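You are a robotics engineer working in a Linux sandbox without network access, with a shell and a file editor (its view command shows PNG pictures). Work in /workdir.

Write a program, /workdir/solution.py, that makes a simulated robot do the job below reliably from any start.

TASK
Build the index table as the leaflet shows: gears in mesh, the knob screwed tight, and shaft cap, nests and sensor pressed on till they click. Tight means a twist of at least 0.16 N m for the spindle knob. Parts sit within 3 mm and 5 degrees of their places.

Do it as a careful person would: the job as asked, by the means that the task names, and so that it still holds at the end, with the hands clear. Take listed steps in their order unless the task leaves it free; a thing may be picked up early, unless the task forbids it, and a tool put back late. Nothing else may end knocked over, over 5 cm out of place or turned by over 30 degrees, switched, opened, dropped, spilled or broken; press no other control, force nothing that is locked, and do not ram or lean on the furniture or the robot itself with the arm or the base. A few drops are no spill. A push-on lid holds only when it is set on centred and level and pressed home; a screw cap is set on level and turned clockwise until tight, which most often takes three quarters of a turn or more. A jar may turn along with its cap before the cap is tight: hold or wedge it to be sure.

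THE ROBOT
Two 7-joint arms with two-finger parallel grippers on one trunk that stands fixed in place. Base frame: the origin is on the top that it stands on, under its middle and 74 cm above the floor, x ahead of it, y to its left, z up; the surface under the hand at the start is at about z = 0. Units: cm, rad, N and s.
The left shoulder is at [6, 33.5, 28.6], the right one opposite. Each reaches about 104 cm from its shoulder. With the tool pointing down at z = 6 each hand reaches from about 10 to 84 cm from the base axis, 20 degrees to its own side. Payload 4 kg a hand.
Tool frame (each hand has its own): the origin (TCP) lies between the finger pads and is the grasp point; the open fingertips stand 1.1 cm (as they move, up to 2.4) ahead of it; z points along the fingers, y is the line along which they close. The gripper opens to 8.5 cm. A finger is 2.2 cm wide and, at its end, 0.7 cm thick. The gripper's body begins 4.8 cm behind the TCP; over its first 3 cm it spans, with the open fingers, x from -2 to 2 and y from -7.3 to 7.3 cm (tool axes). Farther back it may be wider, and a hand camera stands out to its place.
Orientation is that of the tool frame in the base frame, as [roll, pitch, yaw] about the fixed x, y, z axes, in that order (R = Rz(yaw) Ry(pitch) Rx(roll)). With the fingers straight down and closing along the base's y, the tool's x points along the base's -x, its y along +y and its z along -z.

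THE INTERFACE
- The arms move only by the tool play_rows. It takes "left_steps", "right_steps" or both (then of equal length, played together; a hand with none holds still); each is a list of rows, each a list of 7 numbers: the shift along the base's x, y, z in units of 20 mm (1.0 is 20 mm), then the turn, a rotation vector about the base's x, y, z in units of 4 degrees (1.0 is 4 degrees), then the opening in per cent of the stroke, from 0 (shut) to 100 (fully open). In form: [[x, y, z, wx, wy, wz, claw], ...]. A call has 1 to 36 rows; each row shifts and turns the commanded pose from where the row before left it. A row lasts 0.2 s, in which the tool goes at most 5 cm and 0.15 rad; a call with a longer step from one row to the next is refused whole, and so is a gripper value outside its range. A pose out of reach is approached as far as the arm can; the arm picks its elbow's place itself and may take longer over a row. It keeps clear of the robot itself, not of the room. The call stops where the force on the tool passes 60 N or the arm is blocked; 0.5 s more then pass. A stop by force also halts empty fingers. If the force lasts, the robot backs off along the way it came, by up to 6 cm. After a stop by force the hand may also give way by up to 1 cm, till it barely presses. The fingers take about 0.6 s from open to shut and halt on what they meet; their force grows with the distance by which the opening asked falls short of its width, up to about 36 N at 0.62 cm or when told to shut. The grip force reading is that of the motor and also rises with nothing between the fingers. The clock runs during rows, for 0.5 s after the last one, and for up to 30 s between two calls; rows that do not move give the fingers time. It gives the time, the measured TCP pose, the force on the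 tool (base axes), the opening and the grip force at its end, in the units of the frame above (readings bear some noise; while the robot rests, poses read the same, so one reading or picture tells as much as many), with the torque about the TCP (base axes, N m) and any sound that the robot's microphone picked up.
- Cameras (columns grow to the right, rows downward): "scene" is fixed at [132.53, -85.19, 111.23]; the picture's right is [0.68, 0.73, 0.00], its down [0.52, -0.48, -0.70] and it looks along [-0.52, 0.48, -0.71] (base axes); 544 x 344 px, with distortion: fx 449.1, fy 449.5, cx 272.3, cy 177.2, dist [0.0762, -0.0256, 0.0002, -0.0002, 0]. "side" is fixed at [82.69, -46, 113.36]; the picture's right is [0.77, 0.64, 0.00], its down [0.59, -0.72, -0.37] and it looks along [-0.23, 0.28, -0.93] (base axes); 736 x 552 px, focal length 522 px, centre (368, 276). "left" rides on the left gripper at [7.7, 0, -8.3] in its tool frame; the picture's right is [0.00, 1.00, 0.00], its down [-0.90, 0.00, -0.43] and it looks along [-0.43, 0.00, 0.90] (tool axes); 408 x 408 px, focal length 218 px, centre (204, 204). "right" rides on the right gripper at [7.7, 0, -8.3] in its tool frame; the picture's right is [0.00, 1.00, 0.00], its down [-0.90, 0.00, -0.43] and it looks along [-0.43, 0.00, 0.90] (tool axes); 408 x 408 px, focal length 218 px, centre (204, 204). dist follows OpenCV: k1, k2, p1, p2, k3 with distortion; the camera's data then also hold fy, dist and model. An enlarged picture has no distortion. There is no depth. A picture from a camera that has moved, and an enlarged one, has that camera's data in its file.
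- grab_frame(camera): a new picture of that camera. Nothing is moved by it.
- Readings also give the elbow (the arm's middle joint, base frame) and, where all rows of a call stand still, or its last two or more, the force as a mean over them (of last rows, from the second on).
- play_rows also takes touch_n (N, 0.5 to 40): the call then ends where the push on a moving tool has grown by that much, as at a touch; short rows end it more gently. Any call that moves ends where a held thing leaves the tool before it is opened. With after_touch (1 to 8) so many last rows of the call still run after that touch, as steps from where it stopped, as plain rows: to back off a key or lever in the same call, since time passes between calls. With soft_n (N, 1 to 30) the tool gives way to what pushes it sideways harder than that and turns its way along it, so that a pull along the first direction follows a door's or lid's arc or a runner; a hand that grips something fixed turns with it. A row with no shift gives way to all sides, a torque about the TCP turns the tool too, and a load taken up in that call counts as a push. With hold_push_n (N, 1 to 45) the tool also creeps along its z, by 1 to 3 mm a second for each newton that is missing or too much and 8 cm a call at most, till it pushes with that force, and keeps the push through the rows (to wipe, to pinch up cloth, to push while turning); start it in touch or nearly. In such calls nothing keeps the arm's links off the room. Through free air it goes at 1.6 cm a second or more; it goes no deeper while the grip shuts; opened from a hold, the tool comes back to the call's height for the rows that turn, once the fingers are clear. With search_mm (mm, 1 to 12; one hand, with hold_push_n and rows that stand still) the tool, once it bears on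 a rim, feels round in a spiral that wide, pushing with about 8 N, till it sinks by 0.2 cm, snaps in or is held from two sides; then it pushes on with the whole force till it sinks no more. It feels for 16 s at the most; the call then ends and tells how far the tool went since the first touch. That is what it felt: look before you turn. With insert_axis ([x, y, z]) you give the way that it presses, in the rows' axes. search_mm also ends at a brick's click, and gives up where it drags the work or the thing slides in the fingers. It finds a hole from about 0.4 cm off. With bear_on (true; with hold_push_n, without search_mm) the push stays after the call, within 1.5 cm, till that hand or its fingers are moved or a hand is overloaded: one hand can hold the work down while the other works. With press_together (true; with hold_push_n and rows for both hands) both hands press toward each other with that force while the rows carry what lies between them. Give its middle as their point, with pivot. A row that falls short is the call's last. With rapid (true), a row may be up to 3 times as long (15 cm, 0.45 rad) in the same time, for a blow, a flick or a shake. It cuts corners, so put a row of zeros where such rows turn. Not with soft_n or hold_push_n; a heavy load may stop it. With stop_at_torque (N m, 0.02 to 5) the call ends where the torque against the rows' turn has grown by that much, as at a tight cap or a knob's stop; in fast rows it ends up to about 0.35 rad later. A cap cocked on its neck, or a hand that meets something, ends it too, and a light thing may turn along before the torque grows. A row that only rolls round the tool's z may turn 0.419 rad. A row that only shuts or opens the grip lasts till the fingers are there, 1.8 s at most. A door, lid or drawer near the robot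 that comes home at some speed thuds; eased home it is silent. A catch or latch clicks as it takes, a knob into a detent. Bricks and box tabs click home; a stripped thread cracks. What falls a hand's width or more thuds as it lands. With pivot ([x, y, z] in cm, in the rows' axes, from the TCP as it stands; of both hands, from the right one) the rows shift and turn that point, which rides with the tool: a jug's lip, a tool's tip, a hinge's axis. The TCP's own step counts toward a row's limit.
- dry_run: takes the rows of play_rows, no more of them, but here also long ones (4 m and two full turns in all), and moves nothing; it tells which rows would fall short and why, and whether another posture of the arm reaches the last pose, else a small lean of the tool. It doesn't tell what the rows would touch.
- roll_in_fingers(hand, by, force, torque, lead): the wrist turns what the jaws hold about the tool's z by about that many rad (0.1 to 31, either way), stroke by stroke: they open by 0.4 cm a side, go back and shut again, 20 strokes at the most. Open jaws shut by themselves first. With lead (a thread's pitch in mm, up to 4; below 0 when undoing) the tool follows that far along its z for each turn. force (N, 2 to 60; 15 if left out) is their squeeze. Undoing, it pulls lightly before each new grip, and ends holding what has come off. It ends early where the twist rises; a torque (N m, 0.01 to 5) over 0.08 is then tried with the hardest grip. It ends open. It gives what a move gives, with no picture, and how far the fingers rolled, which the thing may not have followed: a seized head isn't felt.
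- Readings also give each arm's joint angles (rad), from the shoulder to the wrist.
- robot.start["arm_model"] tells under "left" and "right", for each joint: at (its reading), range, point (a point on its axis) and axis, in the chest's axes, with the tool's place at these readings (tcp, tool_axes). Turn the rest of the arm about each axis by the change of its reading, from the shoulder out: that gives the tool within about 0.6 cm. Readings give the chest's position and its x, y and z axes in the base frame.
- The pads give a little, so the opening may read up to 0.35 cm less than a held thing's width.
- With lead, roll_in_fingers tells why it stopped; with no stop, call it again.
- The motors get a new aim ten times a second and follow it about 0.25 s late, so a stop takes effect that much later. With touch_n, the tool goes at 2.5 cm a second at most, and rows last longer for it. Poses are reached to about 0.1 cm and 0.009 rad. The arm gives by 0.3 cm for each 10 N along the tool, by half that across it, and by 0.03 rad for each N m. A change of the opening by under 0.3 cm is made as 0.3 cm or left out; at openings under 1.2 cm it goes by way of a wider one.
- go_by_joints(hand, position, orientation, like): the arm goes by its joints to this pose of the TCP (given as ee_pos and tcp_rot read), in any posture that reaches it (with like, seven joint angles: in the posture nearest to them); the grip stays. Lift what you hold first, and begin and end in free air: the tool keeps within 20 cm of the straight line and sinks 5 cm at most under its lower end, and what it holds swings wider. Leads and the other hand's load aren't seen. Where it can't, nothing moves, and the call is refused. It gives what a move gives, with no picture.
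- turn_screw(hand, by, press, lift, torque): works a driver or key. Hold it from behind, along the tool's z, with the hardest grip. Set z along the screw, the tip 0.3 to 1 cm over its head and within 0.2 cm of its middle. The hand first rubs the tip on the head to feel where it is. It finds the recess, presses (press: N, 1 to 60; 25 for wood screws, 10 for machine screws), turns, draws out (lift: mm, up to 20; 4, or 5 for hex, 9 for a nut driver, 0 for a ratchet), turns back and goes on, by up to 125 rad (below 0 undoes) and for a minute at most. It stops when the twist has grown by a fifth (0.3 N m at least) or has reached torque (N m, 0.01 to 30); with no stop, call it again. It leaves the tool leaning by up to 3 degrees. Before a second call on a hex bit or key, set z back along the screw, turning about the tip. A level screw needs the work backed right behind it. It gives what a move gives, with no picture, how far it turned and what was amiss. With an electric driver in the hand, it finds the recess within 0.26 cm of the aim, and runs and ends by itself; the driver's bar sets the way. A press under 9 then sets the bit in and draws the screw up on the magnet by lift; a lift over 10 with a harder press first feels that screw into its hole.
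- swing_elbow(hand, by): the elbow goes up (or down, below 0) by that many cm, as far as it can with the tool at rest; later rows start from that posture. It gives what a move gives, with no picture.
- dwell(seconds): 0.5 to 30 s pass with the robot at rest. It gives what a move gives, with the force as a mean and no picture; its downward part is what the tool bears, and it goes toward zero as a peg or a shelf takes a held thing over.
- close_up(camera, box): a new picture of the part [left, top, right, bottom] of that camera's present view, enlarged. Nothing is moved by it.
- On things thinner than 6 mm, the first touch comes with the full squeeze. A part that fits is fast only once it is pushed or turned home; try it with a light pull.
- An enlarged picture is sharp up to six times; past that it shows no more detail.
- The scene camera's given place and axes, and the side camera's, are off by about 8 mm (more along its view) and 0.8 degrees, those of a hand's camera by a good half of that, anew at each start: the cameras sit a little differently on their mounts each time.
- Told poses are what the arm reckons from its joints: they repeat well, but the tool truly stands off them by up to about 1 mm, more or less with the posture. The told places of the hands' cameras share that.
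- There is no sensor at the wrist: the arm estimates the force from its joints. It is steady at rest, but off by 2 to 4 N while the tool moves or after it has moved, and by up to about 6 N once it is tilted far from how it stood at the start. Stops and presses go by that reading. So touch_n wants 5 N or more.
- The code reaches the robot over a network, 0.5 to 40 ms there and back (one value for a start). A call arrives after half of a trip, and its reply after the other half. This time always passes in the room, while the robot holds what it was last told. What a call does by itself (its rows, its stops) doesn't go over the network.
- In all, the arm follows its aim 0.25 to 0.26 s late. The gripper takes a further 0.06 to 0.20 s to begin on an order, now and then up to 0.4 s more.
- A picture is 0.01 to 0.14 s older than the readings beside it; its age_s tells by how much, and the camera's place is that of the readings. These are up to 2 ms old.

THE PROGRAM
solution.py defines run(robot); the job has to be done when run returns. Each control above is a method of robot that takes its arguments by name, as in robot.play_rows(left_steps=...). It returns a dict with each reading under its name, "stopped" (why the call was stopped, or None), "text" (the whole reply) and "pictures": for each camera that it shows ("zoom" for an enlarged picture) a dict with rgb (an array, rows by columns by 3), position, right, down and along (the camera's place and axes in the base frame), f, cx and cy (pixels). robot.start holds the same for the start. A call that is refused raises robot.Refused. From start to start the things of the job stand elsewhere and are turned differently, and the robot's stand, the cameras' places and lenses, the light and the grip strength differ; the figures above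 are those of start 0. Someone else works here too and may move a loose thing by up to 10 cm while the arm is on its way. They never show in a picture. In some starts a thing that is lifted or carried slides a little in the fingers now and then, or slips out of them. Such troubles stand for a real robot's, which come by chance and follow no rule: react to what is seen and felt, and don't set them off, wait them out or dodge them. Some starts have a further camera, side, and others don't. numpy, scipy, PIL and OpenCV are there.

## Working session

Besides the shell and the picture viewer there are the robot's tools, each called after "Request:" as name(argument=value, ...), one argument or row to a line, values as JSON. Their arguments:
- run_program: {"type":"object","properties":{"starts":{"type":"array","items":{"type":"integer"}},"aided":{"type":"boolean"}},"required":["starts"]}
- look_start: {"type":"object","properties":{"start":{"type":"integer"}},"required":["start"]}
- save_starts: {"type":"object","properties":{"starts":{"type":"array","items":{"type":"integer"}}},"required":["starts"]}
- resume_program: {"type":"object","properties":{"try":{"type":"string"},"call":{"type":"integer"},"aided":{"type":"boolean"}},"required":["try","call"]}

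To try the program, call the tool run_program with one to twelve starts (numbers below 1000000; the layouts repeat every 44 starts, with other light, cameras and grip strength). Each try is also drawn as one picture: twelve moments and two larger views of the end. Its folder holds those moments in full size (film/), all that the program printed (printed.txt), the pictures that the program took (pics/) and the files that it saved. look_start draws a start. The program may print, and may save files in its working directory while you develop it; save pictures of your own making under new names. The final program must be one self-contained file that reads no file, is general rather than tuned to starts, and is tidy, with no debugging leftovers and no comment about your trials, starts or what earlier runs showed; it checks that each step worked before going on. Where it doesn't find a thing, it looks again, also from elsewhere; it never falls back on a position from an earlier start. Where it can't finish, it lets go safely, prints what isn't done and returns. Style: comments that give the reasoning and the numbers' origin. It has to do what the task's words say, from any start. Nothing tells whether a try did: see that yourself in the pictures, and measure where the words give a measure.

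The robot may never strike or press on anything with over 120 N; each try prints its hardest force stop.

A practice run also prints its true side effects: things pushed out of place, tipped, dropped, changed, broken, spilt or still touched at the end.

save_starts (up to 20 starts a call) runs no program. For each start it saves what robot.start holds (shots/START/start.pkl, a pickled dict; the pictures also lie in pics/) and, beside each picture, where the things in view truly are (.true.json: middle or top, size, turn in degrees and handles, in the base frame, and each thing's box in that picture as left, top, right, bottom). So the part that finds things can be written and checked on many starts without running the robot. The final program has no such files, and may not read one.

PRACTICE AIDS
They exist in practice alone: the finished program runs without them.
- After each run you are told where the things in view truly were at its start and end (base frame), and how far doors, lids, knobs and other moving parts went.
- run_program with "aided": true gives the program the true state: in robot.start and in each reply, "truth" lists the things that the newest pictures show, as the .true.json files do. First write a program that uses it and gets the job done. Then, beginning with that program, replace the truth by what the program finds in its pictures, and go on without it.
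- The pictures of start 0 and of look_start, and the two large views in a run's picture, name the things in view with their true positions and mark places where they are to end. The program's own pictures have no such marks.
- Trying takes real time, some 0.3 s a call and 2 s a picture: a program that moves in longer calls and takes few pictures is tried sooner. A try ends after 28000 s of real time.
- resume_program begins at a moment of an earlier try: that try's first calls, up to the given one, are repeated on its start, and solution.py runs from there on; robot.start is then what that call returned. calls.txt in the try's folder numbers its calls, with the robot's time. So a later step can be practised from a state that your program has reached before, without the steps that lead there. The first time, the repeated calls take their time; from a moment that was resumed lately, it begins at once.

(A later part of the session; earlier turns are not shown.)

```bash
cd /workdir; cat src/30_body.py src/40_arm.py
```

```text
# ---------------------------------------------------------------- the robot's shape and reach

CAMERA = Pose(np.array([7.7, 0.0, -8.3]), np.array([[0, 1, 0], [-0.9026, 0, -0.4304], [-0.4304, 0, 0.9026]]).T)
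FULL_GAP = 8.5

# The trunk as balls (x, y, z, radius): its foot, the clamp on it and the pole that leans back.
TRUNK = np.array([(0, 0, 2.2, 5.5), (0, 0, 6, 5.0), *((x, 0, 11, 3.8) for x in (0, -4, -8)),
                  *((x, y, 10.8, 2.0) for x in (3.7, 6.2) for y in (-1.3, 1.3)),
                  *((-0.29 * (z - 12), 0, z, 3.2) for z in range(14, 90, 4))], float)

# The arm as (link, height with the arm stretched upright, radius); the joints' housings are the thick spots.
ARM_BALLS = np.array([(0, 3, 5.2), (0, 8, 5.2), (0, 13, 5.0), (0, 18, 5.2), (0, 23, 6.2), (0, 28.6, 7.4),
                      (1, 35, 6.8), (1, 42, 5.8), (2, 49.6, 5.2), (2, 57, 5.8), (2, 64, 6.8), (2, 70.7, 7.6),
                      (3, 77, 6.6), (3, 84, 5.2), (4, 91.5, 4.6), (4, 97, 5.4), (4, 102.1, 6.4),
                      (5, 107, 5.4), (5, 112, 4.2), (6, 116.5, 4.2), (6, 121, 4.2), (6, 124.5, 3.9)])
COLUMN, FOREARM, WRIST = 7, 14, 17      # where these begin among the balls; the column all but stands still


def tip_ahead(gap):
    """How far the fingertips stand ahead of the TCP: they swing on links 5.7 long, from 1.1 ahead
    when open to 2.4 when shut."""
    return 1.1 + 0.93 * (np.sqrt(5.7 ** 2 - (gap / 2 - 0.5) ** 2) - 4.3)


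def hand_balls(gap):
    """The hand in the tool's frame: the wrist's module, the camera and the fingers' links, which
    are the first twelve, then the pads."""
    tip, half = tip_ahead(gap), gap / 2
    balls = [(5.6, y, -15.3, 2.3) for y in (-3, 0, 3)] + [(8.6, 0, -9.8, 2.4)]
    for side in (1, -1):
        balls += [(0, side * 3.6, -7.5, 2.5), (0, side * (3.2 + 0.5 * half), tip - 7.4, 2.1),
                  (0, side * (2.0 + 0.8 * half), tip - 5.4, 2.0), (0, side * (half + 1.3), tip - 3.6, 1.6)]
    for side, x in grid((1, -1), (-0.7, 0, 0.7)):
        balls += [(x, side * (half + 0.9), tip - back, 0.8) for back in (2.4, 1.5)]
        balls += [(x, side * (half + 0.4), tip - 0.45, 0.45)]
    return np.array(balls)


class Chain:
    """An arm's kinematics, from the told model turned back to all joints at 0."""

    def __init__(self, start, side):
        model = start["arm_model"][side]
        chest = Pose(np.array(start["chest position"], float), np.array(start["chest axes"], float).T)
        self.axis = np.array(model["axis"]) @ chest.axes.T
        self.axis /= norm(self.axis)[:, None]
        self.point, self.limits = chest(model["point"]), np.array(model["range"])
        turns, shifts = (part[0] for part in self.links(-np.array([model["at"]])))
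        self.axis = np.einsum("kij,kj->ki", turns, self.axis)
        self.point = np.einsum("kij,kj->ki", turns, self.point) + shifts
        self.tool = Pose(shifts[6], turns[6]) * chest * Pose(np.array(model["tcp"]), np.array(model["tool_axes"]).T)
        self.shoulder = np.r_[self.point[0, :2], self.point[1, 2]]

    def links(self, joints):
        turn, shift, turns, shifts = np.eye(3)[None], np.zeros((1, 3)), [], []
        for axis, point, angle in zip(self.axis, self.point, joints.T):
            own = spin(axis, angle)
            shift = shift + np.einsum("nij,nj->ni", turn, point - own @ point)
            turn = turn @ own
            turns.append(turn)
            shifts.append(shift)
        return np.stack(turns, 1), np.stack(shifts, 1)

    def forward(self, joints):
        turns, shifts = self.links(np.atleast_2d(joints))
        return turns[:, 6] @ self.tool.at + shifts[:, 6], turns[:, 6] @ self.tool.axes

    def inverse(self, places, axes):
        """Joints for tool poses, and which poses are in reach. The third joint is kept at 0, so
        the elbow stands straight above the line from shoulder to wrist: clear of things on the
        bench and of the walls. A closed form, then Newton steps for the links' small offsets."""
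        places, axes = np.broadcast_arrays(np.reshape(places, (-1, 3, 1)), np.reshape(axes, (-1, 3, 3)))
        places = places[..., 0]
        upper, fore = np.diff(self.point[[1, 3, 5], 2])
        wrist = places - (self.tool.at[2] - self.point[5, 2]) * axes[:, :, 2] - self.shoulder
        q = np.zeros((len(wrist), 7))
        bend = ((wrist ** 2).sum(1) - upper ** 2 - fore ** 2) / (2 * upper * fore)
        q[:, 0] = np.arctan2(wrist[:, 1], wrist[:, 0])
        q[:, 3] = np.arccos(np.clip(bend, -1, 0.99))
        q[:, 1] = (np.arctan2(norm(wrist[:, :2]), wrist[:, 2])
                   - np.arctan2(fore * np.sin(q[:, 3]), upper + fore * np.cos(q[:, 3])))
        rest = (spin(UP, q[:, 0]) @ spin((0, 1, 0), q[:, 1] + q[:, 3])).transpose(0, 2, 1) @ axes @ self.tool.axes.T
        way = np.where(rest[:, 0, 2] >= 0, 1, -1)
        q[:, 4] = np.arctan2(way * rest[:, 1, 2], way * rest[:, 0, 2])
        q[:, 5] = way * np.arccos(np.clip(rest[:, 2, 2], -1, 1))
        q[:, 6] = np.arctan2(way * rest[:, 2, 1], -way * rest[:, 2, 0])
        q *= np.sign(self.axis[:, 1] + self.axis[:, 2])
        for _ in range(4):
            turns, shifts = self.links(q)
            tip = turns[:, 6] @ self.tool.at + shifts[:, 6]
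            left = axes @ (turns[:, 6] @ self.tool.axes).transpose(0, 2, 1)
            error = np.c_[places - tip, 15 * (left - left.transpose(0, 2, 1))[:, (2, 0, 1), (1, 2, 0)]]
            about = np.einsum("nkij,kj->nki", turns, self.axis)
            through = np.einsum("nkij,kj->nki", turns, self.point) + shifts
            effect = np.concatenate([np.cross(about, tip[:, None] - through), 30 * about], 2)
            effect[:, 2] = 0
            step = effect @ np.linalg.solve(effect.transpose(0, 2, 1) @ effect + 0.5 * np.eye(6), error[..., None])
            q += np.clip(step[..., 0], -0.3, 0.3)
        # A nearly straight elbow or wrist makes small tool moves into large joint moves.
        usable = (self.slack(q) > 0.08) & (q[:, 3] > 0.3) & ((np.abs(q[:, 5]) > 0.2) | (np.abs(q[:, 4]) < 0.5))
        return q, (norm(error) < 0.1) & usable

    def slack(self, joints):
        return np.minimum(joints - self.limits[:, 0], self.limits[:, 1] - joints).min(-1)

    def balls(self, joints, in_tool):
        """Balls round the arm, and those given in the tool's frame, for each set of joints."""
        turns, shifts = self.links(np.atleast_2d(joints))
        link = np.r_[ARM_BALLS[:, 0].astype(int), np.full(len(in_tool), 6)]
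        upright = np.vstack([self.point[0] * (1, 1, 0) + ARM_BALLS[:, 1:2] * UP, self.tool(in_tool[:, :3])])
        centres = np.einsum("nkij,kj->nki", turns[:, link], upright) + shifts[:, link]
        radii = np.broadcast_to(np.r_[ARM_BALLS[:, 2], in_tool[:, 3]], centres.shape[:2])
        return np.dstack([centres, radii])


# ---------------------------------------------------------------- the bench and the arms

TALLEST = 5.2       # no loose part, seen or not, is taller
HOVER = 9.0         # the hand travels at least so far above where it takes a part
HAND_ROOM, LINK_ROOM = 2.5, 0.8     # kept free on the way; the balls round the links are generous already
SWIVEL = 2.3        # with the last joint turned further, the arm swings its elbow out to spare it


class Bench:
    """What stands where."""

    def __init__(self, plate, leaflet):
        self.plate, self.leaflet, self.loose, self.built = plate, leaflet, [], []

    def loose_of(self, kind):
        return [part for part in self.loose if part.kind is kind]

    def forget(self, part):
        self.loose = [other for other in self.loose if other is not part]

    def solids(self):
        return [placed_solid(s, self.plate) for s in PLATE_SOLIDS + WALLS] + [placed_solid(LEAFLET_SOLID, self.leaflet)]

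    def distance(self, points, gripped=None):
        """From the points to the nearest thing on the bench, or to a wall. What of a gripped part
        and of the post in it fits between the fingers doesn't count."""
        posts = [(*self.plate((x, y, 0))[:2], radius, top) for x, y, radius, top in PLATE_POSTS]
        posts = np.array(posts + [post for part in self.loose + self.built for post in part.posts()])
        if gripped:
            wide = posts[:, 2] > gripped.kind.width / 2 + 0.15
            posts = posts[(wide & (gripped.pose.tilt < 0.2)) | (norm(posts[:, :2] - gripped.middle[:2]) > 0.5)]
        aside = norm(points[..., None, :2] - posts[:, :2]) - posts[:, 2]
        above = points[..., 2:] - posts[:, 3]
        nearest = np.hypot(np.maximum(aside, 0), np.maximum(above, 0)).min(-1)
        for solid in self.solids():
            nearest = np.minimum(nearest, (points @ solid[:, :3].T - solid[:, 3]).max(-1))
        return nearest

    def inset(self, points):
        """How far the points lie inside the bench's outline."""
        local = self.plate.inverse()(points)[..., :2]
        return np.minimum(local - BENCH_LOW, BENCH_HIGH - local).min(-1)


def between(balls, others):
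    """The least distance of each ball from the other balls."""
    centres = balls[..., :3]
    squared = (centres ** 2).sum(-1)[..., None] - 2 * centres @ others[:, :3].T + (others[:, :3] ** 2).sum(-1)
    return (np.sqrt(np.maximum(squared, 0)) - balls[..., 3:] - others[:, 3]).min(-1)


@dataclass
class Stand:
    """A tool pose to work at, and the step from it back into free air."""
    pose: Pose
    rise: np.ndarray

    def backed(self, share=1.0):
        return self.pose.moved(share * self.rise)


class Link:
    """The robot's controls, and the newest readings that they gave."""

    def __init__(self, robot):
        self.robot, self.now, self.snaps = robot, robot.start, 0

    def call(self, control, **arguments):
        self.now = {**self.now, **getattr(self.robot, control)(**arguments)}
        self.snaps += bool(re.search("heard:.*(snap|click)", self.now["text"]))
        return self.now


class Arm:
    def __init__(self, link, side):
        self.link, self.side, self.chain = link, side, Chain(link.now, side)
        self.bench = self.other = None
        self.aim, self.opening = self.pose, FULL_GAP        # as last ordered
        self.held = None                # a part, with its pose in the tool's frame
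        self.mount = np.zeros(6)        # the correction of the camera's told place
        self.plate = None               # the plate as this arm measured it
        self.bench_tint = self.rest = None
        self.stand = None               # where it is at work, if not in free air

    def reading(self, name):
        return np.array(self.link.now[f"{self.side}_{name}"], float)

    @property
    def pose(self):
        return Pose(self.reading("ee_pos"), Rotation.from_euler("xyz", self.reading("tcp_rot")).as_matrix())

    @property
    def joints(self):
        return self.reading("joint angles")

    @property
    def gap(self):
        return float(self.reading("finger_gap"))

    def holds(self):
        """The pads give by up to 0.35, so a held part reads that much narrower at most."""
        return -0.6 < self.gap - self.held.kind.width < 0.4

    def in_tool(self):
        return np.vstack([hand_balls(self.gap)] + ([self.held.balls()] if self.held else []))

    def balls(self):
        return self.chain.balls(self.joints, self.in_tool())[0]

    def balls_at_rest(self):
        if self.rest is None:
            return self.balls()[:COLUMN]
        return self.chain.balls(self.chain.inverse(self.rest.at, self.rest.axes)[0], hand_balls(FULL_GAP)[:12])[0]

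    # -------- what is in reach

    def clearance(self, joints, in_tool, floor, gripped=None, other=None):
        """For each set of joints the least room round the hand, and that round the arm's links.
        Unless its balls are given, the other arm is taken to be at rest."""
        others, rooms = np.vstack([TRUNK, self.other.balls_at_rest() if other is None else other]), []
        for batch in np.array_split(joints, len(joints) // 100 + 1):
            balls = self.chain.balls(batch, in_tool)
            room = np.minimum(self.bench.distance(balls[..., :3], gripped), balls[..., 2] - floor) - balls[..., 3]
            room = np.minimum(room, between(balls, others) - 0.5)
            room[:, FOREARM:] = np.minimum(room[:, FOREARM:], between(balls[:, FOREARM:], balls[0, :COLUMN - 1]) - 0.5)
            rooms.append(np.c_[room[:, WRIST:].min(1), room[:, COLUMN:WRIST].min(1)])
        return np.vstack(rooms)

    def rate(self, places, axes, rises, gaps, gripped=None):
        """How good it is to work at each of these tool poses, coming straight from its rise, with
        the fingers at any of the gaps: the room, less a cost for strained joints; -inf if it can't."""
        places, axes, rises = np.broadcast_arrays(*(np.reshape(each, (-1, 3, width))
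                                                    for each, width in ((places, 1), (axes, 3), (rises, 1))))
        worth, live = np.full(len(places), -np.inf), np.arange(len(places))
        hand = np.vstack([hand_balls(gap) for gap in gaps])
        room, strain = np.full(len(places), 2.5), np.zeros(len(places))
        for share in (0, 1, 0.15, 0.4, 0.7) if rises.any() else (0,):
            joints, fine = self.chain.inverse((places + share * rises)[live, :, 0], axes[live])
            fine &= np.abs(joints[:, 6]) < SWIVEL
            live, joints = live[fine], joints[fine]
            if len(live):
                # The fingertips may go down to the bench; all else keeps off it.
                free = self.clearance(joints, hand, -2.0, gripped)
                low = (self.chain.balls(joints, hand_balls(gaps[-1])[:12]) @ (0, 0, 1, -1))[:, COLUMN:].min(1)
                room[live] = np.minimum(room[live], free.min(1))
                tight = np.maximum(0.7 - joints[:, 3], 0) + np.maximum(0.4 - self.chain.slack(joints), 0)
                strain[live] = np.maximum(strain[live], 3 * tight + 0.1 * joints[:, 6] ** 2)
                live = live[(free > (0.1, LINK_ROOM)).all(1) & (low > 0.3)]
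            if not len(live):
                return worth
        worth[live] = (room - strain)[live]
        return worth

    # -------- moving

    def play(self, poses, **options):
        """One row to each pose; gives why the move was stopped, if it was. Rows count from the
        ordered pose, so that is kept track of; where the tool gave way or stopped, it is read."""
        rows, last = [], self.aim
        for pose in poses:
            turn = Rotation.from_matrix(pose.axes @ last.axes.T).as_rotvec()
            rows.append([*map(float, (pose.at - last.at) / 2), *map(float, np.degrees(turn) / 4),
                         float(100 * self.opening / FULL_GAP)])
            last = pose
        stopped = self.link.call("play_rows", **{f"{self.side}_steps": rows}, **options)["stopped"]
        self.aim = self.pose if stopped or "hold_push_n" in options else last
        return stopped

    def line(self, goal, step=3.0, **options):
        shift, turn = goal.at - self.aim.at, Rotation.from_matrix(goal.axes @ self.aim.axes.T).as_rotvec()
        count = min(int(max(norm(shift) / step, norm(turn) / 0.13)) + 1, 36)
        return self.play([self.aim.moved(shift * k / count, turn * k / count) for k in range(1, count + 1)], **options)

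    def set_gap(self, gap):
        self.opening = min(gap, FULL_GAP)
        self.play([self.aim])

    def sweep(self, a, b):
        """Postures along the straight way between two, so close that no ball can skip a thing."""
        return np.linspace(a, b, int(np.abs(b - a) @ (25, 25, 15, 20, 10, 10, 4)) + 2)

    def route(self, goal):
        """Postures that lead to the goal with room all round: straight, or else through a web of
        random postures whose legs are tested only when the shortest way wants them."""
        ends, random = np.array([self.joints, goal]), np.random.default_rng(0)
        room = partial(self.clearance, in_tool=self.in_tool(), floor=TALLEST, other=self.other.balls())
        at_ends = room(ends) - 0.3

        def clear(joints):
            """An end may be cramped; the room asked for grows with the way from it."""
            away = np.abs(joints[:, None] - ends)[..., :6].max(-1, keepdims=True)
            return (room(joints) > np.minimum((at_ends + growth * away).min(1), (HAND_ROOM, LINK_ROOM))).all(1)

        for count, growth in ((0, 6), (150, 6), (400, 3), (900, 0)):
            nodes = np.vstack([ends, self.waypoints(ends, count, random)])
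            nodes = nodes[clear(nodes)]
            free = lru_cache(None)(lambda a, b: clear(self.sweep(nodes[a], nodes[b])).all())
            if free(0, 1):
                return [goal]
            # Long legs cost extra, as they are seldom free; starting and stopping costs as much as 0.3 rad.
            moves = np.abs(nodes[:, None] - nodes)[..., :6].max(-1)
            cost = 0.3 + moves + 0.5 * moves ** 2
            for _ in range(count):
                before, way = dijkstra(cost, indices=1, return_predecessors=True)[1], [0]
                while before[way[-1]] >= 0:
                    way.append(before[way[-1]])
                if way[-1] != 1:
                    break
                blocked = next((leg for leg in zip(way, way[1:]) if not free(*leg)), None)
                if not blocked:
                    short = [0]
                    while short[-1] != 1:
                        short.append(next(k for k in way[::-1] if free(short[-1], k)))
                    return nodes[short[1:]]
                cost[blocked] = cost[blocked[::-1]] = np.inf
        raise Trouble(f"the {self.side} arm finds no free way")

    def waypoints(self, ends, count, random):
        """Random postures near or between the ends, and folded ones with the fingers down, which
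        pass over the leaflet and stay off the walls."""
        nodes = ends[0] + np.clip(random.uniform(-0.5, 1.5, (count, 1)), 0, 1) * (ends[1] - ends[0])
        nodes += random.uniform(0.1, 0.7, (count, 1)) * random.normal(size=(count, 7)) * (0.8, 0.7, 0, 0.8, 0.3, 0.6, 0.3)
        folded = nodes[::2]
        folded[:, 1], folded[:, 3] = random.uniform((-0.6, 0.8), (0.6, 2.3), (len(folded), 2)).T
        folded[:, 4], folded[:, 5] = 0.3 * folded[:, 4], np.pi - folded[:, 1] - folded[:, 3]
        usable = (self.chain.slack(nodes) > 0.15) & (nodes[:, 3] > 0.5) & (np.abs(nodes[:, 6]) < SWIVEL)
        return nodes[usable] * (1, 1, 0, 1, 1, 1, 1)

    def swing(self, joints, splits=2):
        """Straight to a posture. The robot refuses a wide arc, but takes it in halves."""
        place, axes = (values[0] for values in self.chain.forward(joints))
        try:
            stopped = self.link.call("go_by_joints", hand=self.side, position=place.tolist(), like=joints.tolist(),
                                     orientation=Rotation.from_matrix(axes).as_euler("xyz").tolist())["stopped"]
        except self.link.robot.Refused as refusal:
            if not splits:
                raise Trouble(f"the {self.side} arm can't go there: {refusal}")
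            self.swing((self.joints + joints) / 2, splits - 1)
            return self.swing(joints, splits - 1)
        self.aim = self.pose
        if stopped:
            raise Trouble(f"the {self.side} arm was stopped on its way: {stopped}")

    def travel(self, goal):
        """To a tool pose in free air. It goes by joints, since rows let the elbow wander."""
        joints, fine = self.chain.inverse(goal.at, goal.axes)
        if not fine[0]:
            raise Trouble(f"the {self.side} arm can't reach there")
        for posture in self.route(joints[0]):
            self.swing(posture)

    def approach(self, stand):
        self.travel(stand.backed())
        self.stand = stand

    def back_out(self):
        """Back into free air, in the line along which it came."""
        if self.stand:
            rise = self.stand.rise
            if self.line(self.aim.moved(rise * (self.stand.backed().at[2] - self.aim.at[2]) / rise[2]), 2.0):
                raise Trouble(f"the {self.side} hand was stopped on its way up")
            self.stand = None

    def choose_rest(self):
        """Folded up beside its own column, where it is least in the other arm's way."""
        headings, heights = grid(span(2.6, 0.2), (24, 38, 46)).T
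        places = self.chain.shoulder * (1, 1, 0) + np.c_[30 * np.cos(headings), 30 * np.sin(headings), heights]
        axes = fingers_down(headings + np.pi)
        joints, fine = self.chain.inverse(places, axes)
        lack = np.maximum((HAND_ROOM + 1, LINK_ROOM) - self.clearance(joints, hand_balls(FULL_GAP), TALLEST), 0)
        outward = np.sign(self.chain.shoulder[1]) * 1.2
        best = np.argmin(np.where(fine, np.abs(headings - outward) + 0.01 * heights + 10 * lack.sum(1), np.inf))
        self.rest = Pose(places[best], axes[best])

    def park(self):
        if norm(self.pose.at - self.rest.at) > 2:
            self.travel(self.rest)

    # -------- looking

    def camera(self, pose=None):
        return (pose or self.pose) * CAMERA

    def view(self, picture):
        hidden = [TRUNK + (0, 0, 0, 1), self.other.balls() + (0, 0, 0, 1),
                  self.chain.balls(self.joints, hand_balls(self.gap))[0]]
        return View(picture, self.mount, np.vstack(hidden), self.bench.solids(), self.bench_tint)

    def look(self):
        return self.view(self.link.call("grab_frame", camera=self.side)["pictures"][self.side])

    def zoom(self, point, radius):
        """An enlarged picture of what lies within the radius of a point."""
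        wide = self.link.robot.start["pictures"][self.side]
        size, local = len(wide["rgb"]), self.camera().inverse()(point)
        depth = max(local[2], 1.0)
        half = np.clip(wide["f"] * radius / depth, size / 12, size / 2)     # sharp up to six times
        middle = np.clip(local[:2] / depth * wide["f"] + (wide["cx"], wide["cy"]), half, size - half)
        corners = [int(round(value)) for value in (*(middle - half), *(middle + half))]
        return self.view(self.link.call("close_up", camera=self.side, box=corners)["pictures"]["zoom"])
```

```bash
cd /workdir; cat src/50_look.py
```

```text
# ---------------------------------------------------------------- measuring and searching

def calibration_stands(arm):
    """Three poses over the spindle, as far turned from each other as can be, and one a step aside."""
    plate = arm.bench.plate
    toward = (arm.chain.shoulder - plate.at) * (1, 1, 0)
    toward /= norm(toward)
    headings = np.arctan2(toward[1], toward[0]) + span(2.2, 0.1)
    stands = []
    for back in (0, 4, 8, 12, 16):
        place = plate.at + back * toward + 18 * UP
        free = headings[arm.rate(place, fingers_down(headings), 0 * UP, [FULL_GAP]) > -1]
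        if len(free) and np.ptp(free) > 2:
            stands = [Pose(place, fingers_down(heading)) for heading in free[[0, len(free) // 2, -1]]]
            break
    if not stands:
        raise Trouble(f"the {arm.side} hand can't get over the plate")
    stands.sort(key=lambda pose: arm.chain.inverse(pose.at, pose.axes)[0][0, 6] * -arm.joints[6])
    steps = 9 * ring(1, 0)[:, 0] + 4 * UP
    worth = arm.rate(stands[-1].at + steps, stands[-1].axes, 0 * UP, [FULL_GAP]) + 0.02 * steps @ stands[-1].axes[:, 0]
    return stands + [stands[-1].moved(steps[worth.argmax()])] * int(worth.max() > -np.inf)


def calibrate(arm):
    """Measures the plate and the camera's mount together. Turning the hand about its own axis
    moves the mount's error round the plate, which stays."""
    plate = arm.bench.plate
    sightings = []

    def misfit(values):
        errors = []
        for view, points, pixels in sightings:
            view.mount(values[:6])
            errors.append((view.pixel(arm.bench.plate.moved(values[6:9], values[9:])(points)) - pixels).ravel())
        # A camera sits within about 0.4 and 0.008 of its told place, the bench within 0.1 of level 0.
        return np.r_[np.concatenate(errors), 2 * values / (0.4, 0.4, 0.4, 0.008, 0.008, 0.008, 3, 3, 0.05, 0.002, 0.002, 0.1)]

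    def sight(view, wire, pose):
        placed = placed_wire(wire, pose)
        if view.support(placed)[0] > SURE:
            shown = view.shown(placed)
            sightings.append((view, wire[shown, 0], view.pixel(placed[shown, 0])))
            return True
        return False

    good = 0
    for stand in calibration_stands(arm):
        arm.travel(stand)
        view = arm.zoom(plate((1.5, 0, PLATE_TOP)), 15)
        view.solids = []        # the plate's rough place must not hide its true edges
        pose = match_plate(view, plate)
        if not sight(view, PLATE_WIRE, pose):
            continue
        view = arm.zoom(pose(SPINDLE_TOP * UP), 2.5)
        wire = np.vstack([SPINDLE_WIRE, flanks(0.595, 8.0, 10.3, pose.inverse()(view.pose.at))])
        pose = view.search(wire, pose, 0.4, 0.02)
        good += sight(view, wire, refine([view], wire, pose, (0.1, 0.1, *[FIXED] * 4)))
        fit = least_squares(misfit, np.zeros(12), x_scale="jac")
        arm.mount, plate = fit.x[:6], arm.bench.plate.moved(fit.x[6:9], fit.x[9:])
    if good < 3:
        raise Trouble(f"the {arm.side} camera doesn't make out the plate")
    arm.plate = plate


def open_bench(view, bench):
    """The pixels in which bare bench or a new part is to be expected."""
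    known = [part.balls() for part in bench.loose + bench.built]
    spindle = [[*bench.plate((0, 0, z)), 1.0] for z in range(3, 13)]
    solids = [solid + (0, 0, 0, 0.5) for solid in bench.solids()]
    pixels = grid(*map(np.arange, view.size[::-1]))[:, ::-1]
    on_bench = bench.inset(view.ground(pixels, 0)).reshape(view.size[::-1]) > 1
    return on_bench & view.open_pixels(0, np.vstack([view.balls, spindle, *known]) + (0, 0, 0, 0.35), solids)


def blobs(view, clear):
    """Coloured patches among the clear pixels, the widest first: colour, pixel, width in cm."""
    found, block = [], np.ones((3, 3))
    for colour in dict.fromkeys(kind.colour for kind in KINDS):
        # Closing joins up a ring's glints, opening drops the fringes along other things' edges.
        mask = cv2.morphologyEx((view.coloured(colour) & clear).astype(np.uint8), cv2.MORPH_CLOSE, block)
        _, _, stats, centres = cv2.connectedComponentsWithStats(cv2.morphologyEx(mask, cv2.MORPH_OPEN, block))
        for (left, top, wide, high, area), centre in zip(stats[1:], centres[1:]):
            scale = view.scale(view.ground(centre, 1.0))
            if area > max(0.8 * scale ** 2, 0.2 * max(wide, high) ** 2):    # the cap covers 2.5 square cm
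                found.append((colour, np.array([left + wide / 2, top + high / 2]) - 0.5, max(wide, high) / scale))
    return sorted(found, key=lambda blob: -blob[2])


def identify(arm, view, colour, pixel, width):
    """The part that a blob of a wide picture shows, from an enlarged one; None if none fits."""
    kinds = [kind for kind in KINDS if kind.colour == colour and 0.9 * kind.radius < width < 4 * kind.radius + 3]
    if not kinds:
        return None
    close = arm.zoom(view.ground(pixel, 1.0), 1.2 * max(kind.radius + kind.height / 2 for kind in kinds) + 1)
    best, part = 0.0, None
    for kind in kinds:
        spot = view.ground(pixel, 0.8 * kind.body[0][1])
        pose, score = match_part(close, kind, Pose.flat(*spot[:2]), 1.0 + 0.3 * kind.radius)
        if score > max(best, (SURE + kind.sure) / 2) and shows_colour(close, kind, pose):
            best, part = score, Part(kind, pose)
    return part


def take_stock(arm):
    """Brings the list of loose parts up to date with a wide picture, which it gives back."""
    view, bench = arm.look(), arm.bench
    clear = open_bench(view, bench)
    if clear.mean() > 0.05:
        view.balance(clear)
        arm.bench_tint = view.bench_tint
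    for part in list(bench.loose):
        radius, top = part.kind.body[0]
        face = part.pose(ring(0.65 * radius, top)[:, 0])
        if view.sees(face).all() and view.sample(view.coloured("bench"), face).mean() > 0.7:
            bench.loose.remove(part)
    for colour, pixel, width in blobs(view, open_bench(view, bench)):
        spot = view.ground(pixel, 1.0)
        if any(norm((spot - part.pose.at)[:2]) < part.kind.radius for part in bench.loose):
            continue
        part = identify(arm, view, colour, pixel, width)
        if part:
            bench.loose = [p for p in bench.loose if norm(p.pose.at - part.pose.at) > p.kind.radius] + [part]
    return view


def visible(camera, points, balls, solids):
    """Which points a hand camera shows well: off the picture's rim, near and not too flat."""
    local, rays = camera.inverse()(points), points - camera.at
    good = (np.abs(local[:, :2]).max(1) < 0.85 * local[:, 2]) & (norm(rays) < 62) & (-rays[:, 2] > 0.6 * norm(rays))
    good[good] = in_sight(camera.at, points[good], balls, solids)
    return good


def best_lookout(arm, cells, worth, random):
    """Among random poses the one from which the arm's camera shows the most of the cells' worth."""
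    count, bench = 250, arm.bench
    target = cells[random.choice(len(cells), count, p=worth / worth.sum())]
    places = target + random.normal(size=(count, 3)) * (14, 14, 0) + random.uniform(20, 40, (count, 1)) * UP
    toward = arm.chain.shoulder - places
    headings = np.arctan2(toward[:, 1], toward[:, 0]) + random.uniform(-1.5, 1.5, count)
    axes = fingers_down(headings, random.uniform(-0.9, 0.3, count))
    joints, fine = arm.chain.inverse(places, axes)
    fine &= (arm.clearance(joints, arm.in_tool(), TALLEST) > (HAND_ROOM + 1, LINK_ROOM)).all(1)
    fine &= np.abs(joints[:, 6]) < SWIVEL
    fixed, solids, best = np.vstack([TRUNK, arm.other.balls_at_rest()]), bench.solids(), (0.0, None)
    for k in np.flatnonzero(fine):
        pose = Pose(places[k], axes[k])
        balls = np.vstack([fixed, arm.chain.balls(joints[k], hand_balls(arm.gap))[0]]) + (0, 0, 0, 1)
        gain = worth[visible(arm.camera(pose), cells, balls, solids)].sum()
        gain /= 4 + np.abs(joints[k] - arm.joints).max()
        if gain > best[0]:
            best = (gain, pose)
    return best
```

```bash
cd /workdir; cat src/60_job.py dev/wrap.py
```

```text
# ---------------------------------------------------------------- the job

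OPEN_BY = 1.1                   # the gap beyond a part's width; hand and part are each known to 0.15
CARRY = SPINDLE_TOP + 4.5       # the height of a part's foot over the plate
BEARING_DROP = 2.0              # the palm would meet the spindle, so the bearing slides the last bit
SEATED = 0.3                    # a part that is caught on its post stands at least 0.7 too high
LEANS = sorted(np.arange(-7, 6) * 0.16, key=abs)


class Changed(Trouble):
    """Things stand otherwise than planned."""


def grasps(part, lean=0.0, count=None):
    """Tool poses that take an upright part low on its side, for headings all round. On the small
    gear these put two teeth on each pad. A leaning pad, 2.2 wide, takes it by its lowest corner."""
    kind = part.kind
    count = count or (SMALL_TEETH if kind is SMALL_GEAR else 48)
    headings = part.pose.yaw + 2 * np.pi * np.arange(count) / count
    axes, dip = fingers_down(headings, lean), 1.1 * np.sin(lean)
    tips = part.pose.at + dip * np.cross(axes[:, :, 1], UP) + (kind.floor + 0.25 + abs(dip)) * UP
    return tips - tip_ahead(kind.width) * axes[:, :, 2], axes


def best_stand(arm, part, lean=0.0, slant=0.0, count=None):
    """The best of these grasps and its worth. The hand comes from above, and slant from behind."""
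    places, axes = grasps(part, lean, count)
    rises = HOVER * UP - slant * np.cross(axes[:, :, 1], UP)
    worth = arm.rate(places, axes, rises, [part.kind.width, part.kind.width + OPEN_BY], part)
    best = worth.argmax()
    return worth[best], Stand(Pose(places[best], axes[best]), rises[best])


class Job:
    def __init__(self, robot):
        self.link = Link(robot)
        self.arms = left, right = [Arm(self.link, side) for side in ("left", "right")]
        left.other, right.other = right, left
        self.random = np.random.default_rng(0)
        self.bench = self.active = None
        self.turn = 0.0         # of the large gear and the disc, from the plate's axes

    def use(self, arm):
        """Only one arm works at a time; the other waits out of its way."""
        if arm is not self.active:
            arm.other.park()
            self.active = arm
        return arm

    def find_bench(self):
        balls = np.vstack([TRUNK] + [arm.balls() for arm in self.arms])
        views = {name: View(picture, balls=balls + (0, 0, 0, 0.4 if name in ("left", "right") else 1.0))
                 for name, picture in self.link.now["pictures"].items()}
        plate, _ = find_plate(views.values())
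        leaflet, _ = find_leaflet(list(views.values()), plate)
        self.bench = Bench(plate, leaflet)
        for arm in self.arms:
            arm.bench = self.bench
        for arm in self.arms:
            arm.choose_rest()

    def calibrate(self):
        """An arm that fails in this can still fetch parts for the other."""
        for arm in 2 * sorted(self.arms, key=lambda arm: norm(arm.pose.at - self.bench.plate.at)):
            try:
                if not arm.plate:
                    calibrate(self.use(arm))
                    self.bench.plate = Pose.flat(*arm.plate.at[:2], 0, arm.plate.yaw)
            except Trouble as trouble:
                print(f"{trouble}.")

    def search(self, enough):
        """Looks over the bench, place by place, till enough has been found."""
        plate = self.bench.plate
        cells = plate(grid(*(np.arange(low + 2, high, 3.0) for low, high in zip(BENCH_LOW, BENCH_HIGH)), [1.0]))
        cells = cells[self.bench.distance(cells) > 1]
        worth = np.exp(-(norm(cells - plate.at) / 45) ** 2)       # parts lie within reach of the work
        arm = self.active
        for _ in range(14):
            view = take_stock(arm)
            if enough():
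                return True
            # A cell counts as seen if a part on it would show whole; a second look is still worth a little.
            around = [visible(view.pose, cells + step, view.balls, view.solids) for step in ring(2.0, 0)[::12, 0]]
            worth[np.all(around, 0)] *= 0.03
            choices = [(*best_lookout(each, cells, worth, self.random), each) for each in self.arms]
            _, pose, arm = max(choices, key=lambda choice: choice[0] * (1.5 if choice[2] is self.active else 1))
            if pose is None:
                break
            self.use(arm).travel(pose)
        return False

    def missing(self):
        known = [part.kind for part in self.bench.loose + self.bench.built]
        return [kind.name for kind in KINDS if known.count(kind) < kind.count]

    # -------- choosing

    def seat_ratings(self, seat):
        """The least lean with which an arm gets to the seat, and for each such arm how well it can
        set the part on with each of the grasps. The knob is rolled about the fingers, so they can't lean."""
        kind, drop = seat.kind, BEARING_DROP * (seat.kind is BEARING)
        for lean in LEANS[:1 if kind is KNOB else 5]:
            ratings = {}
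            for arm in (arm for arm in self.arms if arm.plate):
                part = Part(kind, arm.plate * seat.pose.moved(drop * UP))
                rise = (CARRY - part.pose.at[2]) * UP
                worth = arm.rate(*grasps(part, lean), rise, [kind.width, kind.width + OPEN_BY], part)
                if worth.max() > -np.inf:
                    ratings[arm] = worth
            if ratings:
                return lean, ratings
        raise Trouble(f"no arm reaches the place of the {kind.name}")

    def direct_plan(self, kind, lean, ratings):
        """The best arm, part, grasp and turn of the part at its seat."""
        best = (-np.inf, None)
        for (arm, at_seat), part in product(ratings.items(), self.bench.loose_of(kind)):
            places, axes = grasps(part, lean)
            taking = arm.rate(places, axes, HOVER * UP, [kind.width, kind.width + OPEN_BY], part)
            turns = 2 * np.pi * np.arange(len(axes)) / len(axes)
            fits = np.abs(wrap(turns[:, None] - turns, kind.period or turns[1])) < 0.01
            worth = np.where(fits, taking[:, None] + at_seat, -np.inf) + (arm is self.active)
            i, j = np.unravel_index(worth.argmax(), worth.shape)
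            if worth[i, j] > best[0]:
                best = (worth[i, j], (arm, part, Stand(Pose(places[i], axes[i]), HOVER * UP), turns[j] - turns[i]))
        return best[1]

    def free_spot(self, arm, kind, lean, takers):
        """A stand that puts the part down, with this lean, where one of the takers can take it
        straight from above: near the hand, with room for the fingers all round."""
        bench = self.bench
        spots = bench.plate(grid(*(np.arange(low, high, 4.0) for low, high in zip(BENCH_LOW, BENCH_HIGH)), [0.0]))
        room = np.minimum(bench.distance(spots), bench.inset(spots)) - kind.radius
        feet = np.array([np.zeros(2)] + [each.chain.shoulder[:2] for each in self.arms])
        away = norm(spots[:, None, :2] - feet)
        reach = away[:, [1 + self.arms.index(taker) for taker in takers]]
        usable = (room > 3) & (away.min(1) > 12 + kind.radius) & ((reach > 28) & (reach < 64)).any(1)
        cost = 0.03 * norm(spots - arm.pose.at) + 0.02 * norm(spots - bench.plate.at) - 0.4 * np.minimum(room, 7)
        for k in sorted(np.flatnonzero(usable), key=cost.__getitem__)[:120]:
            part = Part(kind, Pose(spots[k]))
            worth, stand = best_stand(arm, part, lean, count=12)
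            if worth > 0 and any(best_stand(taker, part, count=6)[0] > 0 for taker in takers):
                return stand
        return None

    def moving_plan(self, kind, takers):
        """An arm, part, grasp and free spot that bring a part of this kind within the takers' reach,
        or else within the easy reach of the arm itself. Coming at a slant gets under the trunk's clamp."""
        options = []
        for slant, lean, arm, part in product((0, 7, -7), LEANS, self.arms, self.bench.loose_of(kind)):
            worth, grasp = best_stand(arm, part, lean, slant, 36)
            spot = self.free_spot(arm, kind, lean, takers) if worth > 1.5 else None
            if spot:
                return arm, part, grasp, spot
            if worth > -np.inf:
                options.append((worth - 0.7 * abs(lean), arm, part, grasp, lean))
        options.sort(key=lambda option: -option[0])
        for own, (_, arm, part, grasp, lean) in product((False, True), options[:5]):
            spot = self.free_spot(arm, kind, lean, [arm] if own else takers)
            if spot:
                return arm, part, grasp, spot
        raise Trouble(f"no arm can take the {kind.name}")

    # -------- handling

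    def take(self, arm, part, grasp):
        """Looks at the part once more from above it, since it may have been moved, and picks it up."""
        kind, held = part.kind, grasp.pose.inverse() * part.pose
        self.use(arm).set_gap(kind.width + OPEN_BY)
        arm.approach(grasp)
        take_stock(arm)
        view = arm.zoom(part.middle, kind.radius + kind.height / 2 + 1)
        pose, score = match_part(view, kind, part.pose, 0.8)
        if score < kind.sure or not shows_colour(view, kind, pose) or part not in self.bench.loose:
            self.bench.forget(part)
            take_stock(arm)
            raise Changed(f"the {kind.name} isn't where it was")
        turned = wrap(pose.yaw - part.pose.yaw, kind.period) if kind.period else 0.0
        part.pose = Pose.flat(*pose.at[:2], 0, part.pose.yaw + turned)
        grasp.pose = part.pose * held.inverse()
        if abs(turned) > 0.1 or arm.rate(grasp.pose.at, grasp.pose.axes, grasp.rise, [arm.opening], part)[0] == -np.inf:
            raise Changed(f"the {kind.name} has to be taken another way")
        self.bench.forget(part)
        if arm.line(grasp.backed((kind.height + 1) / HOVER)) or arm.line(grasp.pose, 0.5, touch_n=10):
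            raise Trouble(f"the fingers met something at the {kind.name}")
        arm.set_gap(0)
        arm.held = Part(kind, arm.pose.inverse() * part.pose)
        arm.held.pose.at[1] = 0         # the fingers centre it
        if not arm.holds():
            raise Trouble(f"the fingers didn't get the {kind.name}")
        arm.back_out()

    def let_go(self, arm):
        kind, arm.held = arm.held.kind, None
        arm.set_gap(kind.width + OPEN_BY)
        arm.back_out()

    def put_down(self, arm, spot):
        arm.approach(spot)
        if not arm.line(spot.backed(0.25), 2.0):
            arm.line(spot.backed(-0.03), 0.3, touch_n=6)
        if not arm.holds():
            raise Trouble(f"the {arm.held.kind.name} slipped out")
        pose = arm.pose * arm.held.pose
        self.bench.loose.append(Part(arm.held.kind, Pose.flat(*pose.at[:2], 0, pose.yaw)))
        self.let_go(arm)

    def check_hold(self, arm):
        """Measures how the part sits in the fingers: it may have slid or tipped on the way."""
        kind, tool, held = arm.held.kind, arm.pose, arm.held.pose
        view = arm.zoom(tool(arm.held.middle), kind.radius + kind.height / 2 + 0.5)
        found = tool.inverse() * view.search(kind.wire, tool * held, 0.8, 0.05, axes=tool.axes.T[::2])
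        spread = (0.2, 0.05, 0.1, 0.005, 0.05, 0.1 if kind.period else FIXED)
        change = fit_edges([view], lambda v, _: placed_wire(kind.wire, tool * found.moved(v[:3], v[3:])), spread)
        found = found.moved(change[:3], change[3:])
        if view.support(placed_wire(kind.wire, tool * found))[0] < kind.sure:
            raise Trouble(f"the {kind.name} sits askew in the fingers")
        arm.held.pose = found

    def inspect(self, arm, seat):
        """The part's pose on its post, in the plate's frame; None if it can't be made out."""
        kind, guess = seat.kind, arm.plate * seat.pose
        view = arm.zoom(Part(kind, guess).middle, kind.radius + kind.height / 2 + 0.7)
        turns = span(0.06, 0.01) if kind.period else (0.0,)
        pose = view.search(kind.wire, guess, 0.6, 0.05, turns, np.array([UP, 0 * UP]))
        pose = refine([view], kind.wire, pose, (0.02, 0.02, 0.3, FIXED, FIXED, 0.05 if kind.period else FIXED))
        if view.support(placed_wire(kind.wire, pose))[0] < kind.sure:
            return None
        return arm.plate.inverse() * pose

    def press_home(self, arm):
        """Push fits take up to 24 N. Whether one has gone home is told by its click."""
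        for force in (28, 36):
            if self.link.snaps:
                return True
            arm.play([arm.aim] * 8, hold_push_n=force, insert_axis=[0, 0, -1])
        return self.link.snaps > 0

    def screw_tight(self, arm):
        """0.25 N m leaves a margin over the 0.16 asked for, as the robot only estimates the twist.
        The thread has a lead of 1.25 mm and takes six turns; a call lasts for two of them."""
        for _ in range(6):
            reply = self.link.call("roll_in_fingers", hand=arm.side, by=20, force=30, torque=0.25, lead=1.25)
            arm.aim = arm.pose
            if reply["stopped"]:
                return "torque asked for" in reply["stopped"]
        return False

    def set_on(self, arm, seat, turn):
        kind, goal = seat.kind, arm.plate * seat.pose * Pose.flat(0, 0, 0, turn)
        lowest = BEARING_DROP * (kind is BEARING)
        post = seat.post_top - seat.pose.at[2]

        def tool(height):
            return goal.moved(height * UP) * arm.held.pose.inverse()

        def height():
            return (goal.inverse() * arm.pose * arm.held.pose).at[2]

        arm.approach(Stand(tool(0), (CARRY - seat.pose.at[2]) * UP))
        self.link.snaps = 0
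        for attempt in range(3):
            if arm.line(tool(post + 1.2), 2.0):
                raise Trouble(f"the {kind.name} met something above its place")
            self.check_hold(arm)
            arm.line(tool(post + 0.5), 0.5)
            arm.line(tool(lowest or -0.3), 0.25, touch_n=7)
            log("   down %.2f" % height(), arm.reading("wrist_force"), "gap", arm.gap)
            if arm.holds() and height() > max(lowest + SEATED, 1.0 * (kind is KNOB), 0.55 * (kind in (CAP, NEST, SENSOR))):
                arm.play([arm.aim] * 3, hold_push_n=10, search_mm=3, insert_axis=[0, 0, -1])
                log("   search %.2f" % height(), arm.reading("wrist_force"), "gap", arm.gap)
            if not arm.holds():
                raise Trouble(f"the {kind.name} slipped out")
            if kind in (CAP, NEST, SENSOR):
                home = self.press_home(arm)
            elif kind is KNOB:
                home = self.screw_tight(arm)
            else:
                home = height() < lowest + SEATED
            log("   home", home, "%.2f" % height(), arm.reading("wrist_force"), "gap", arm.gap)
            if home:
                break
        else:
            raise Trouble(f"the {kind.name} doesn't go home")
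        self.bench.built.append(Part(kind, self.bench.plate * seat.pose))
        self.let_go(arm)
        pose = self.inspect(arm, seat)
        log("   inspect", pose and (pose.at - seat.pose.at, np.degrees(pose.yaw).round(1)))
        if pose and kind in (LARGE_GEAR, DISC):
            self.turn = pose.yaw

    def fit(self, seat):
        kind = seat.kind
        if not self.bench.loose_of(kind) and not self.search(lambda: self.bench.loose_of(kind)):
            raise Trouble(f"the {kind.name} can't be found")
        lean, ratings = self.seat_ratings(seat)
        plan = self.direct_plan(kind, lean, ratings)
        if not plan:
            arm, part, grasp, spot = self.moving_plan(kind, list(ratings))
            self.take(arm, part, grasp)
            self.put_down(arm, spot)
            raise Changed(f"the {kind.name} was brought nearer")
        arm, part, grasp, turn = plan
        self.take(arm, part, grasp)
        self.set_on(arm, seat, turn)

    def seats(self):
        """The leaflet's steps. Each part rests on the one before; gear and disc may stand turned."""
        yield Seat(BEARING, Pose.flat(0, 0, PLATE_TOP), SPINDLE_TOP)
        yield Seat(LARGE_GEAR, Pose.flat(0, 0, 4.0), SPINDLE_TOP)
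        yield Seat(SMALL_GEAR, Pose.flat(*SHAFT, 3.8, -self.turn * LARGE_TEETH / SMALL_TEETH), SHAFT_TOP)
        yield Seat(CAP, Pose.flat(*SHAFT, 5.3), SHAFT_TOP)
        yield Seat(DISC, Pose.flat(0, 0, 7.1, self.turn), SPINDLE_TOP)
        yield Seat(COLLAR, Pose.flat(0, 0, 9.4), SPINDLE_TOP)
        yield Seat(KNOB, Pose.flat(0, 0, 10.45), SPINDLE_TOP)
        for peg in PEGS:
            yield Seat(NEST, Pose.flat(0, 0, 0, self.turn) * Pose.flat(*peg, 7.9), 8.65)
        yield Seat(SENSOR, Pose.flat(*STUD, 3.5), STUD_TOP)

    def recover(self):
        """Backs the hand out of what it was doing, and leaves what it holds on the bench."""
        arm = self.active
        arm.play([arm.aim] * 2)         # fingers that have lost their part need time to shut
        if arm.held and not arm.holds():
            kind, arm.held = arm.held.kind, None
            arm.set_gap(kind.width + OPEN_BY)
        arm.back_out()
        if arm.held:
            self.put_down(arm, self.free_spot(arm, arm.held.kind, 0.0, [arm]))

    def build(self):
        self.find_bench()
        self.calibrate()
        self.search(lambda: not self.missing())
        for seat in self.seats():
            for _ in range(6):
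                try:
                    log("STEP", seat.kind.name, "t", self.link.now["time"])
                    self.fit(seat)
                    break
                except Changed as trouble:
                    log("  CHANGED", trouble)
                    self.active.stand = None
                except Trouble as trouble:
                    log("  TROUBLE", trouble)
                    self.recover()
            else:
                print("not done:", seat.kind.name)
                break
        self.active.park()


def run(robot):
    Job(robot).build()


# ======== dev wrapper
import time, pickle, os, resource, sys
np.set_printoptions(precision=2, suppress=True, linewidth=200)
_n = [0]
_REPLAY = os.environ.get('REPLAY')
_log = sys.stdout if _REPLAY else open('dev.txt', 'w')
def log(*a): print(*a, file=_log, flush=True)
class Rec:
    def __init__(s, robot):
        s.r = robot; s.start = robot.start; s.Refused = robot.Refused
        s.f = None if _REPLAY else open('log.pkl', 'wb'); s.dump('start', {}, robot.start)
    def dump(s, name, k, r):
        if not s.f: return
        if isinstance(r, dict):
            r = dict(r); r['pictures'] = {c: {**p, 'rgb': cv2.imencode('.png', np.asarray(p['rgb']))[1]} for c, p in (r.get('pictures') or {}).items()}
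        pickle.dump((name, k, r), s.f); s.f.flush()
    def __getattr__(s, name):
        def f(**k):
            try: r = getattr(s.r, name)(**k)
            except s.Refused as e:
                s.dump(name, k, str(e)); log('   REFUSED', name, e); raise
            _n[0] += 1; s.dump(name, k, r)
            extra = [l for l in r['text'].split('\n') if not l.startswith(('time', 'left_', 'right_', 'chest', 'left joints', 'right joints', 'truth'))] if name not in ('close_up', 'grab_frame') else []
            if extra: log('   #%d t=%.1f %s' % (_n[0], r['time'], name), {a: b for a, b in k.items() if 'steps' not in a and a not in ('like', 'position', 'orientation')}, ' | '.join(extra)[:400])
            return r
        return f
_support = View.support
_k = [0]
def _draw(self, wire):
    out = _support(self, wire)
    if os.environ.get('DRAW'):
        im = cv2.resize((255 * (self.rgb[:, :, ::-1] / 255.) ** .7).astype(np.uint8), None, fx=1.0, fy=1.0)
        for u in self.pixel(wire[self.shown(wire), 0]):
            cv2.circle(im, (int(u[0] * 16), int(u[1] * 16)), 12, (255, 0, 255), -1, cv2.LINE_AA, 4)
        cv2.putText(im, '%.2f' % out[0], (3, 400), 0, 0.5, (0, 255, 255), 1)
        _k[0] += 1; cv2.imwrite('%s/f%03d_%03d.png' % (os.environ['DRAW'], _n[0], _k[0]), im)
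    return out
View.support = _draw
_identify = identify
def identify(arm, view, colour, pixel, width):
    p = _identify(arm, view, colour, pixel, width)
    log('  blob #%d' % _n[0], colour, view.ground(pixel, 1.0)[:2], 'w %.1f' % width, '->', p and (p.kind.name, p.pose.at[:2], round(np.degrees(p.pose.yaw), 1)))
    return p
_check = Job.check_hold
def _check_hold(self, arm):
    h = arm.held.pose; _check(self, arm); f = arm.held.pose
    log('   hold #%d' % _n[0], arm.side, f.at - h.at, Rotation.from_matrix(f.axes @ h.axes.T).as_rotvec() * 57.3, 'gap', arm.gap)
Job.check_hold = _check_hold
_run = run
def run(robot):
    t = time.time()
    try: _run(Rec(robot))
    except Exception:
        import traceback; log(traceback.format_exc()); raise
    finally: print('real %.0f cpu %.0f rss %d' % (time.time() - t, time.process_time(), resource.getrusage(0).ru_maxrss / 1024))
```

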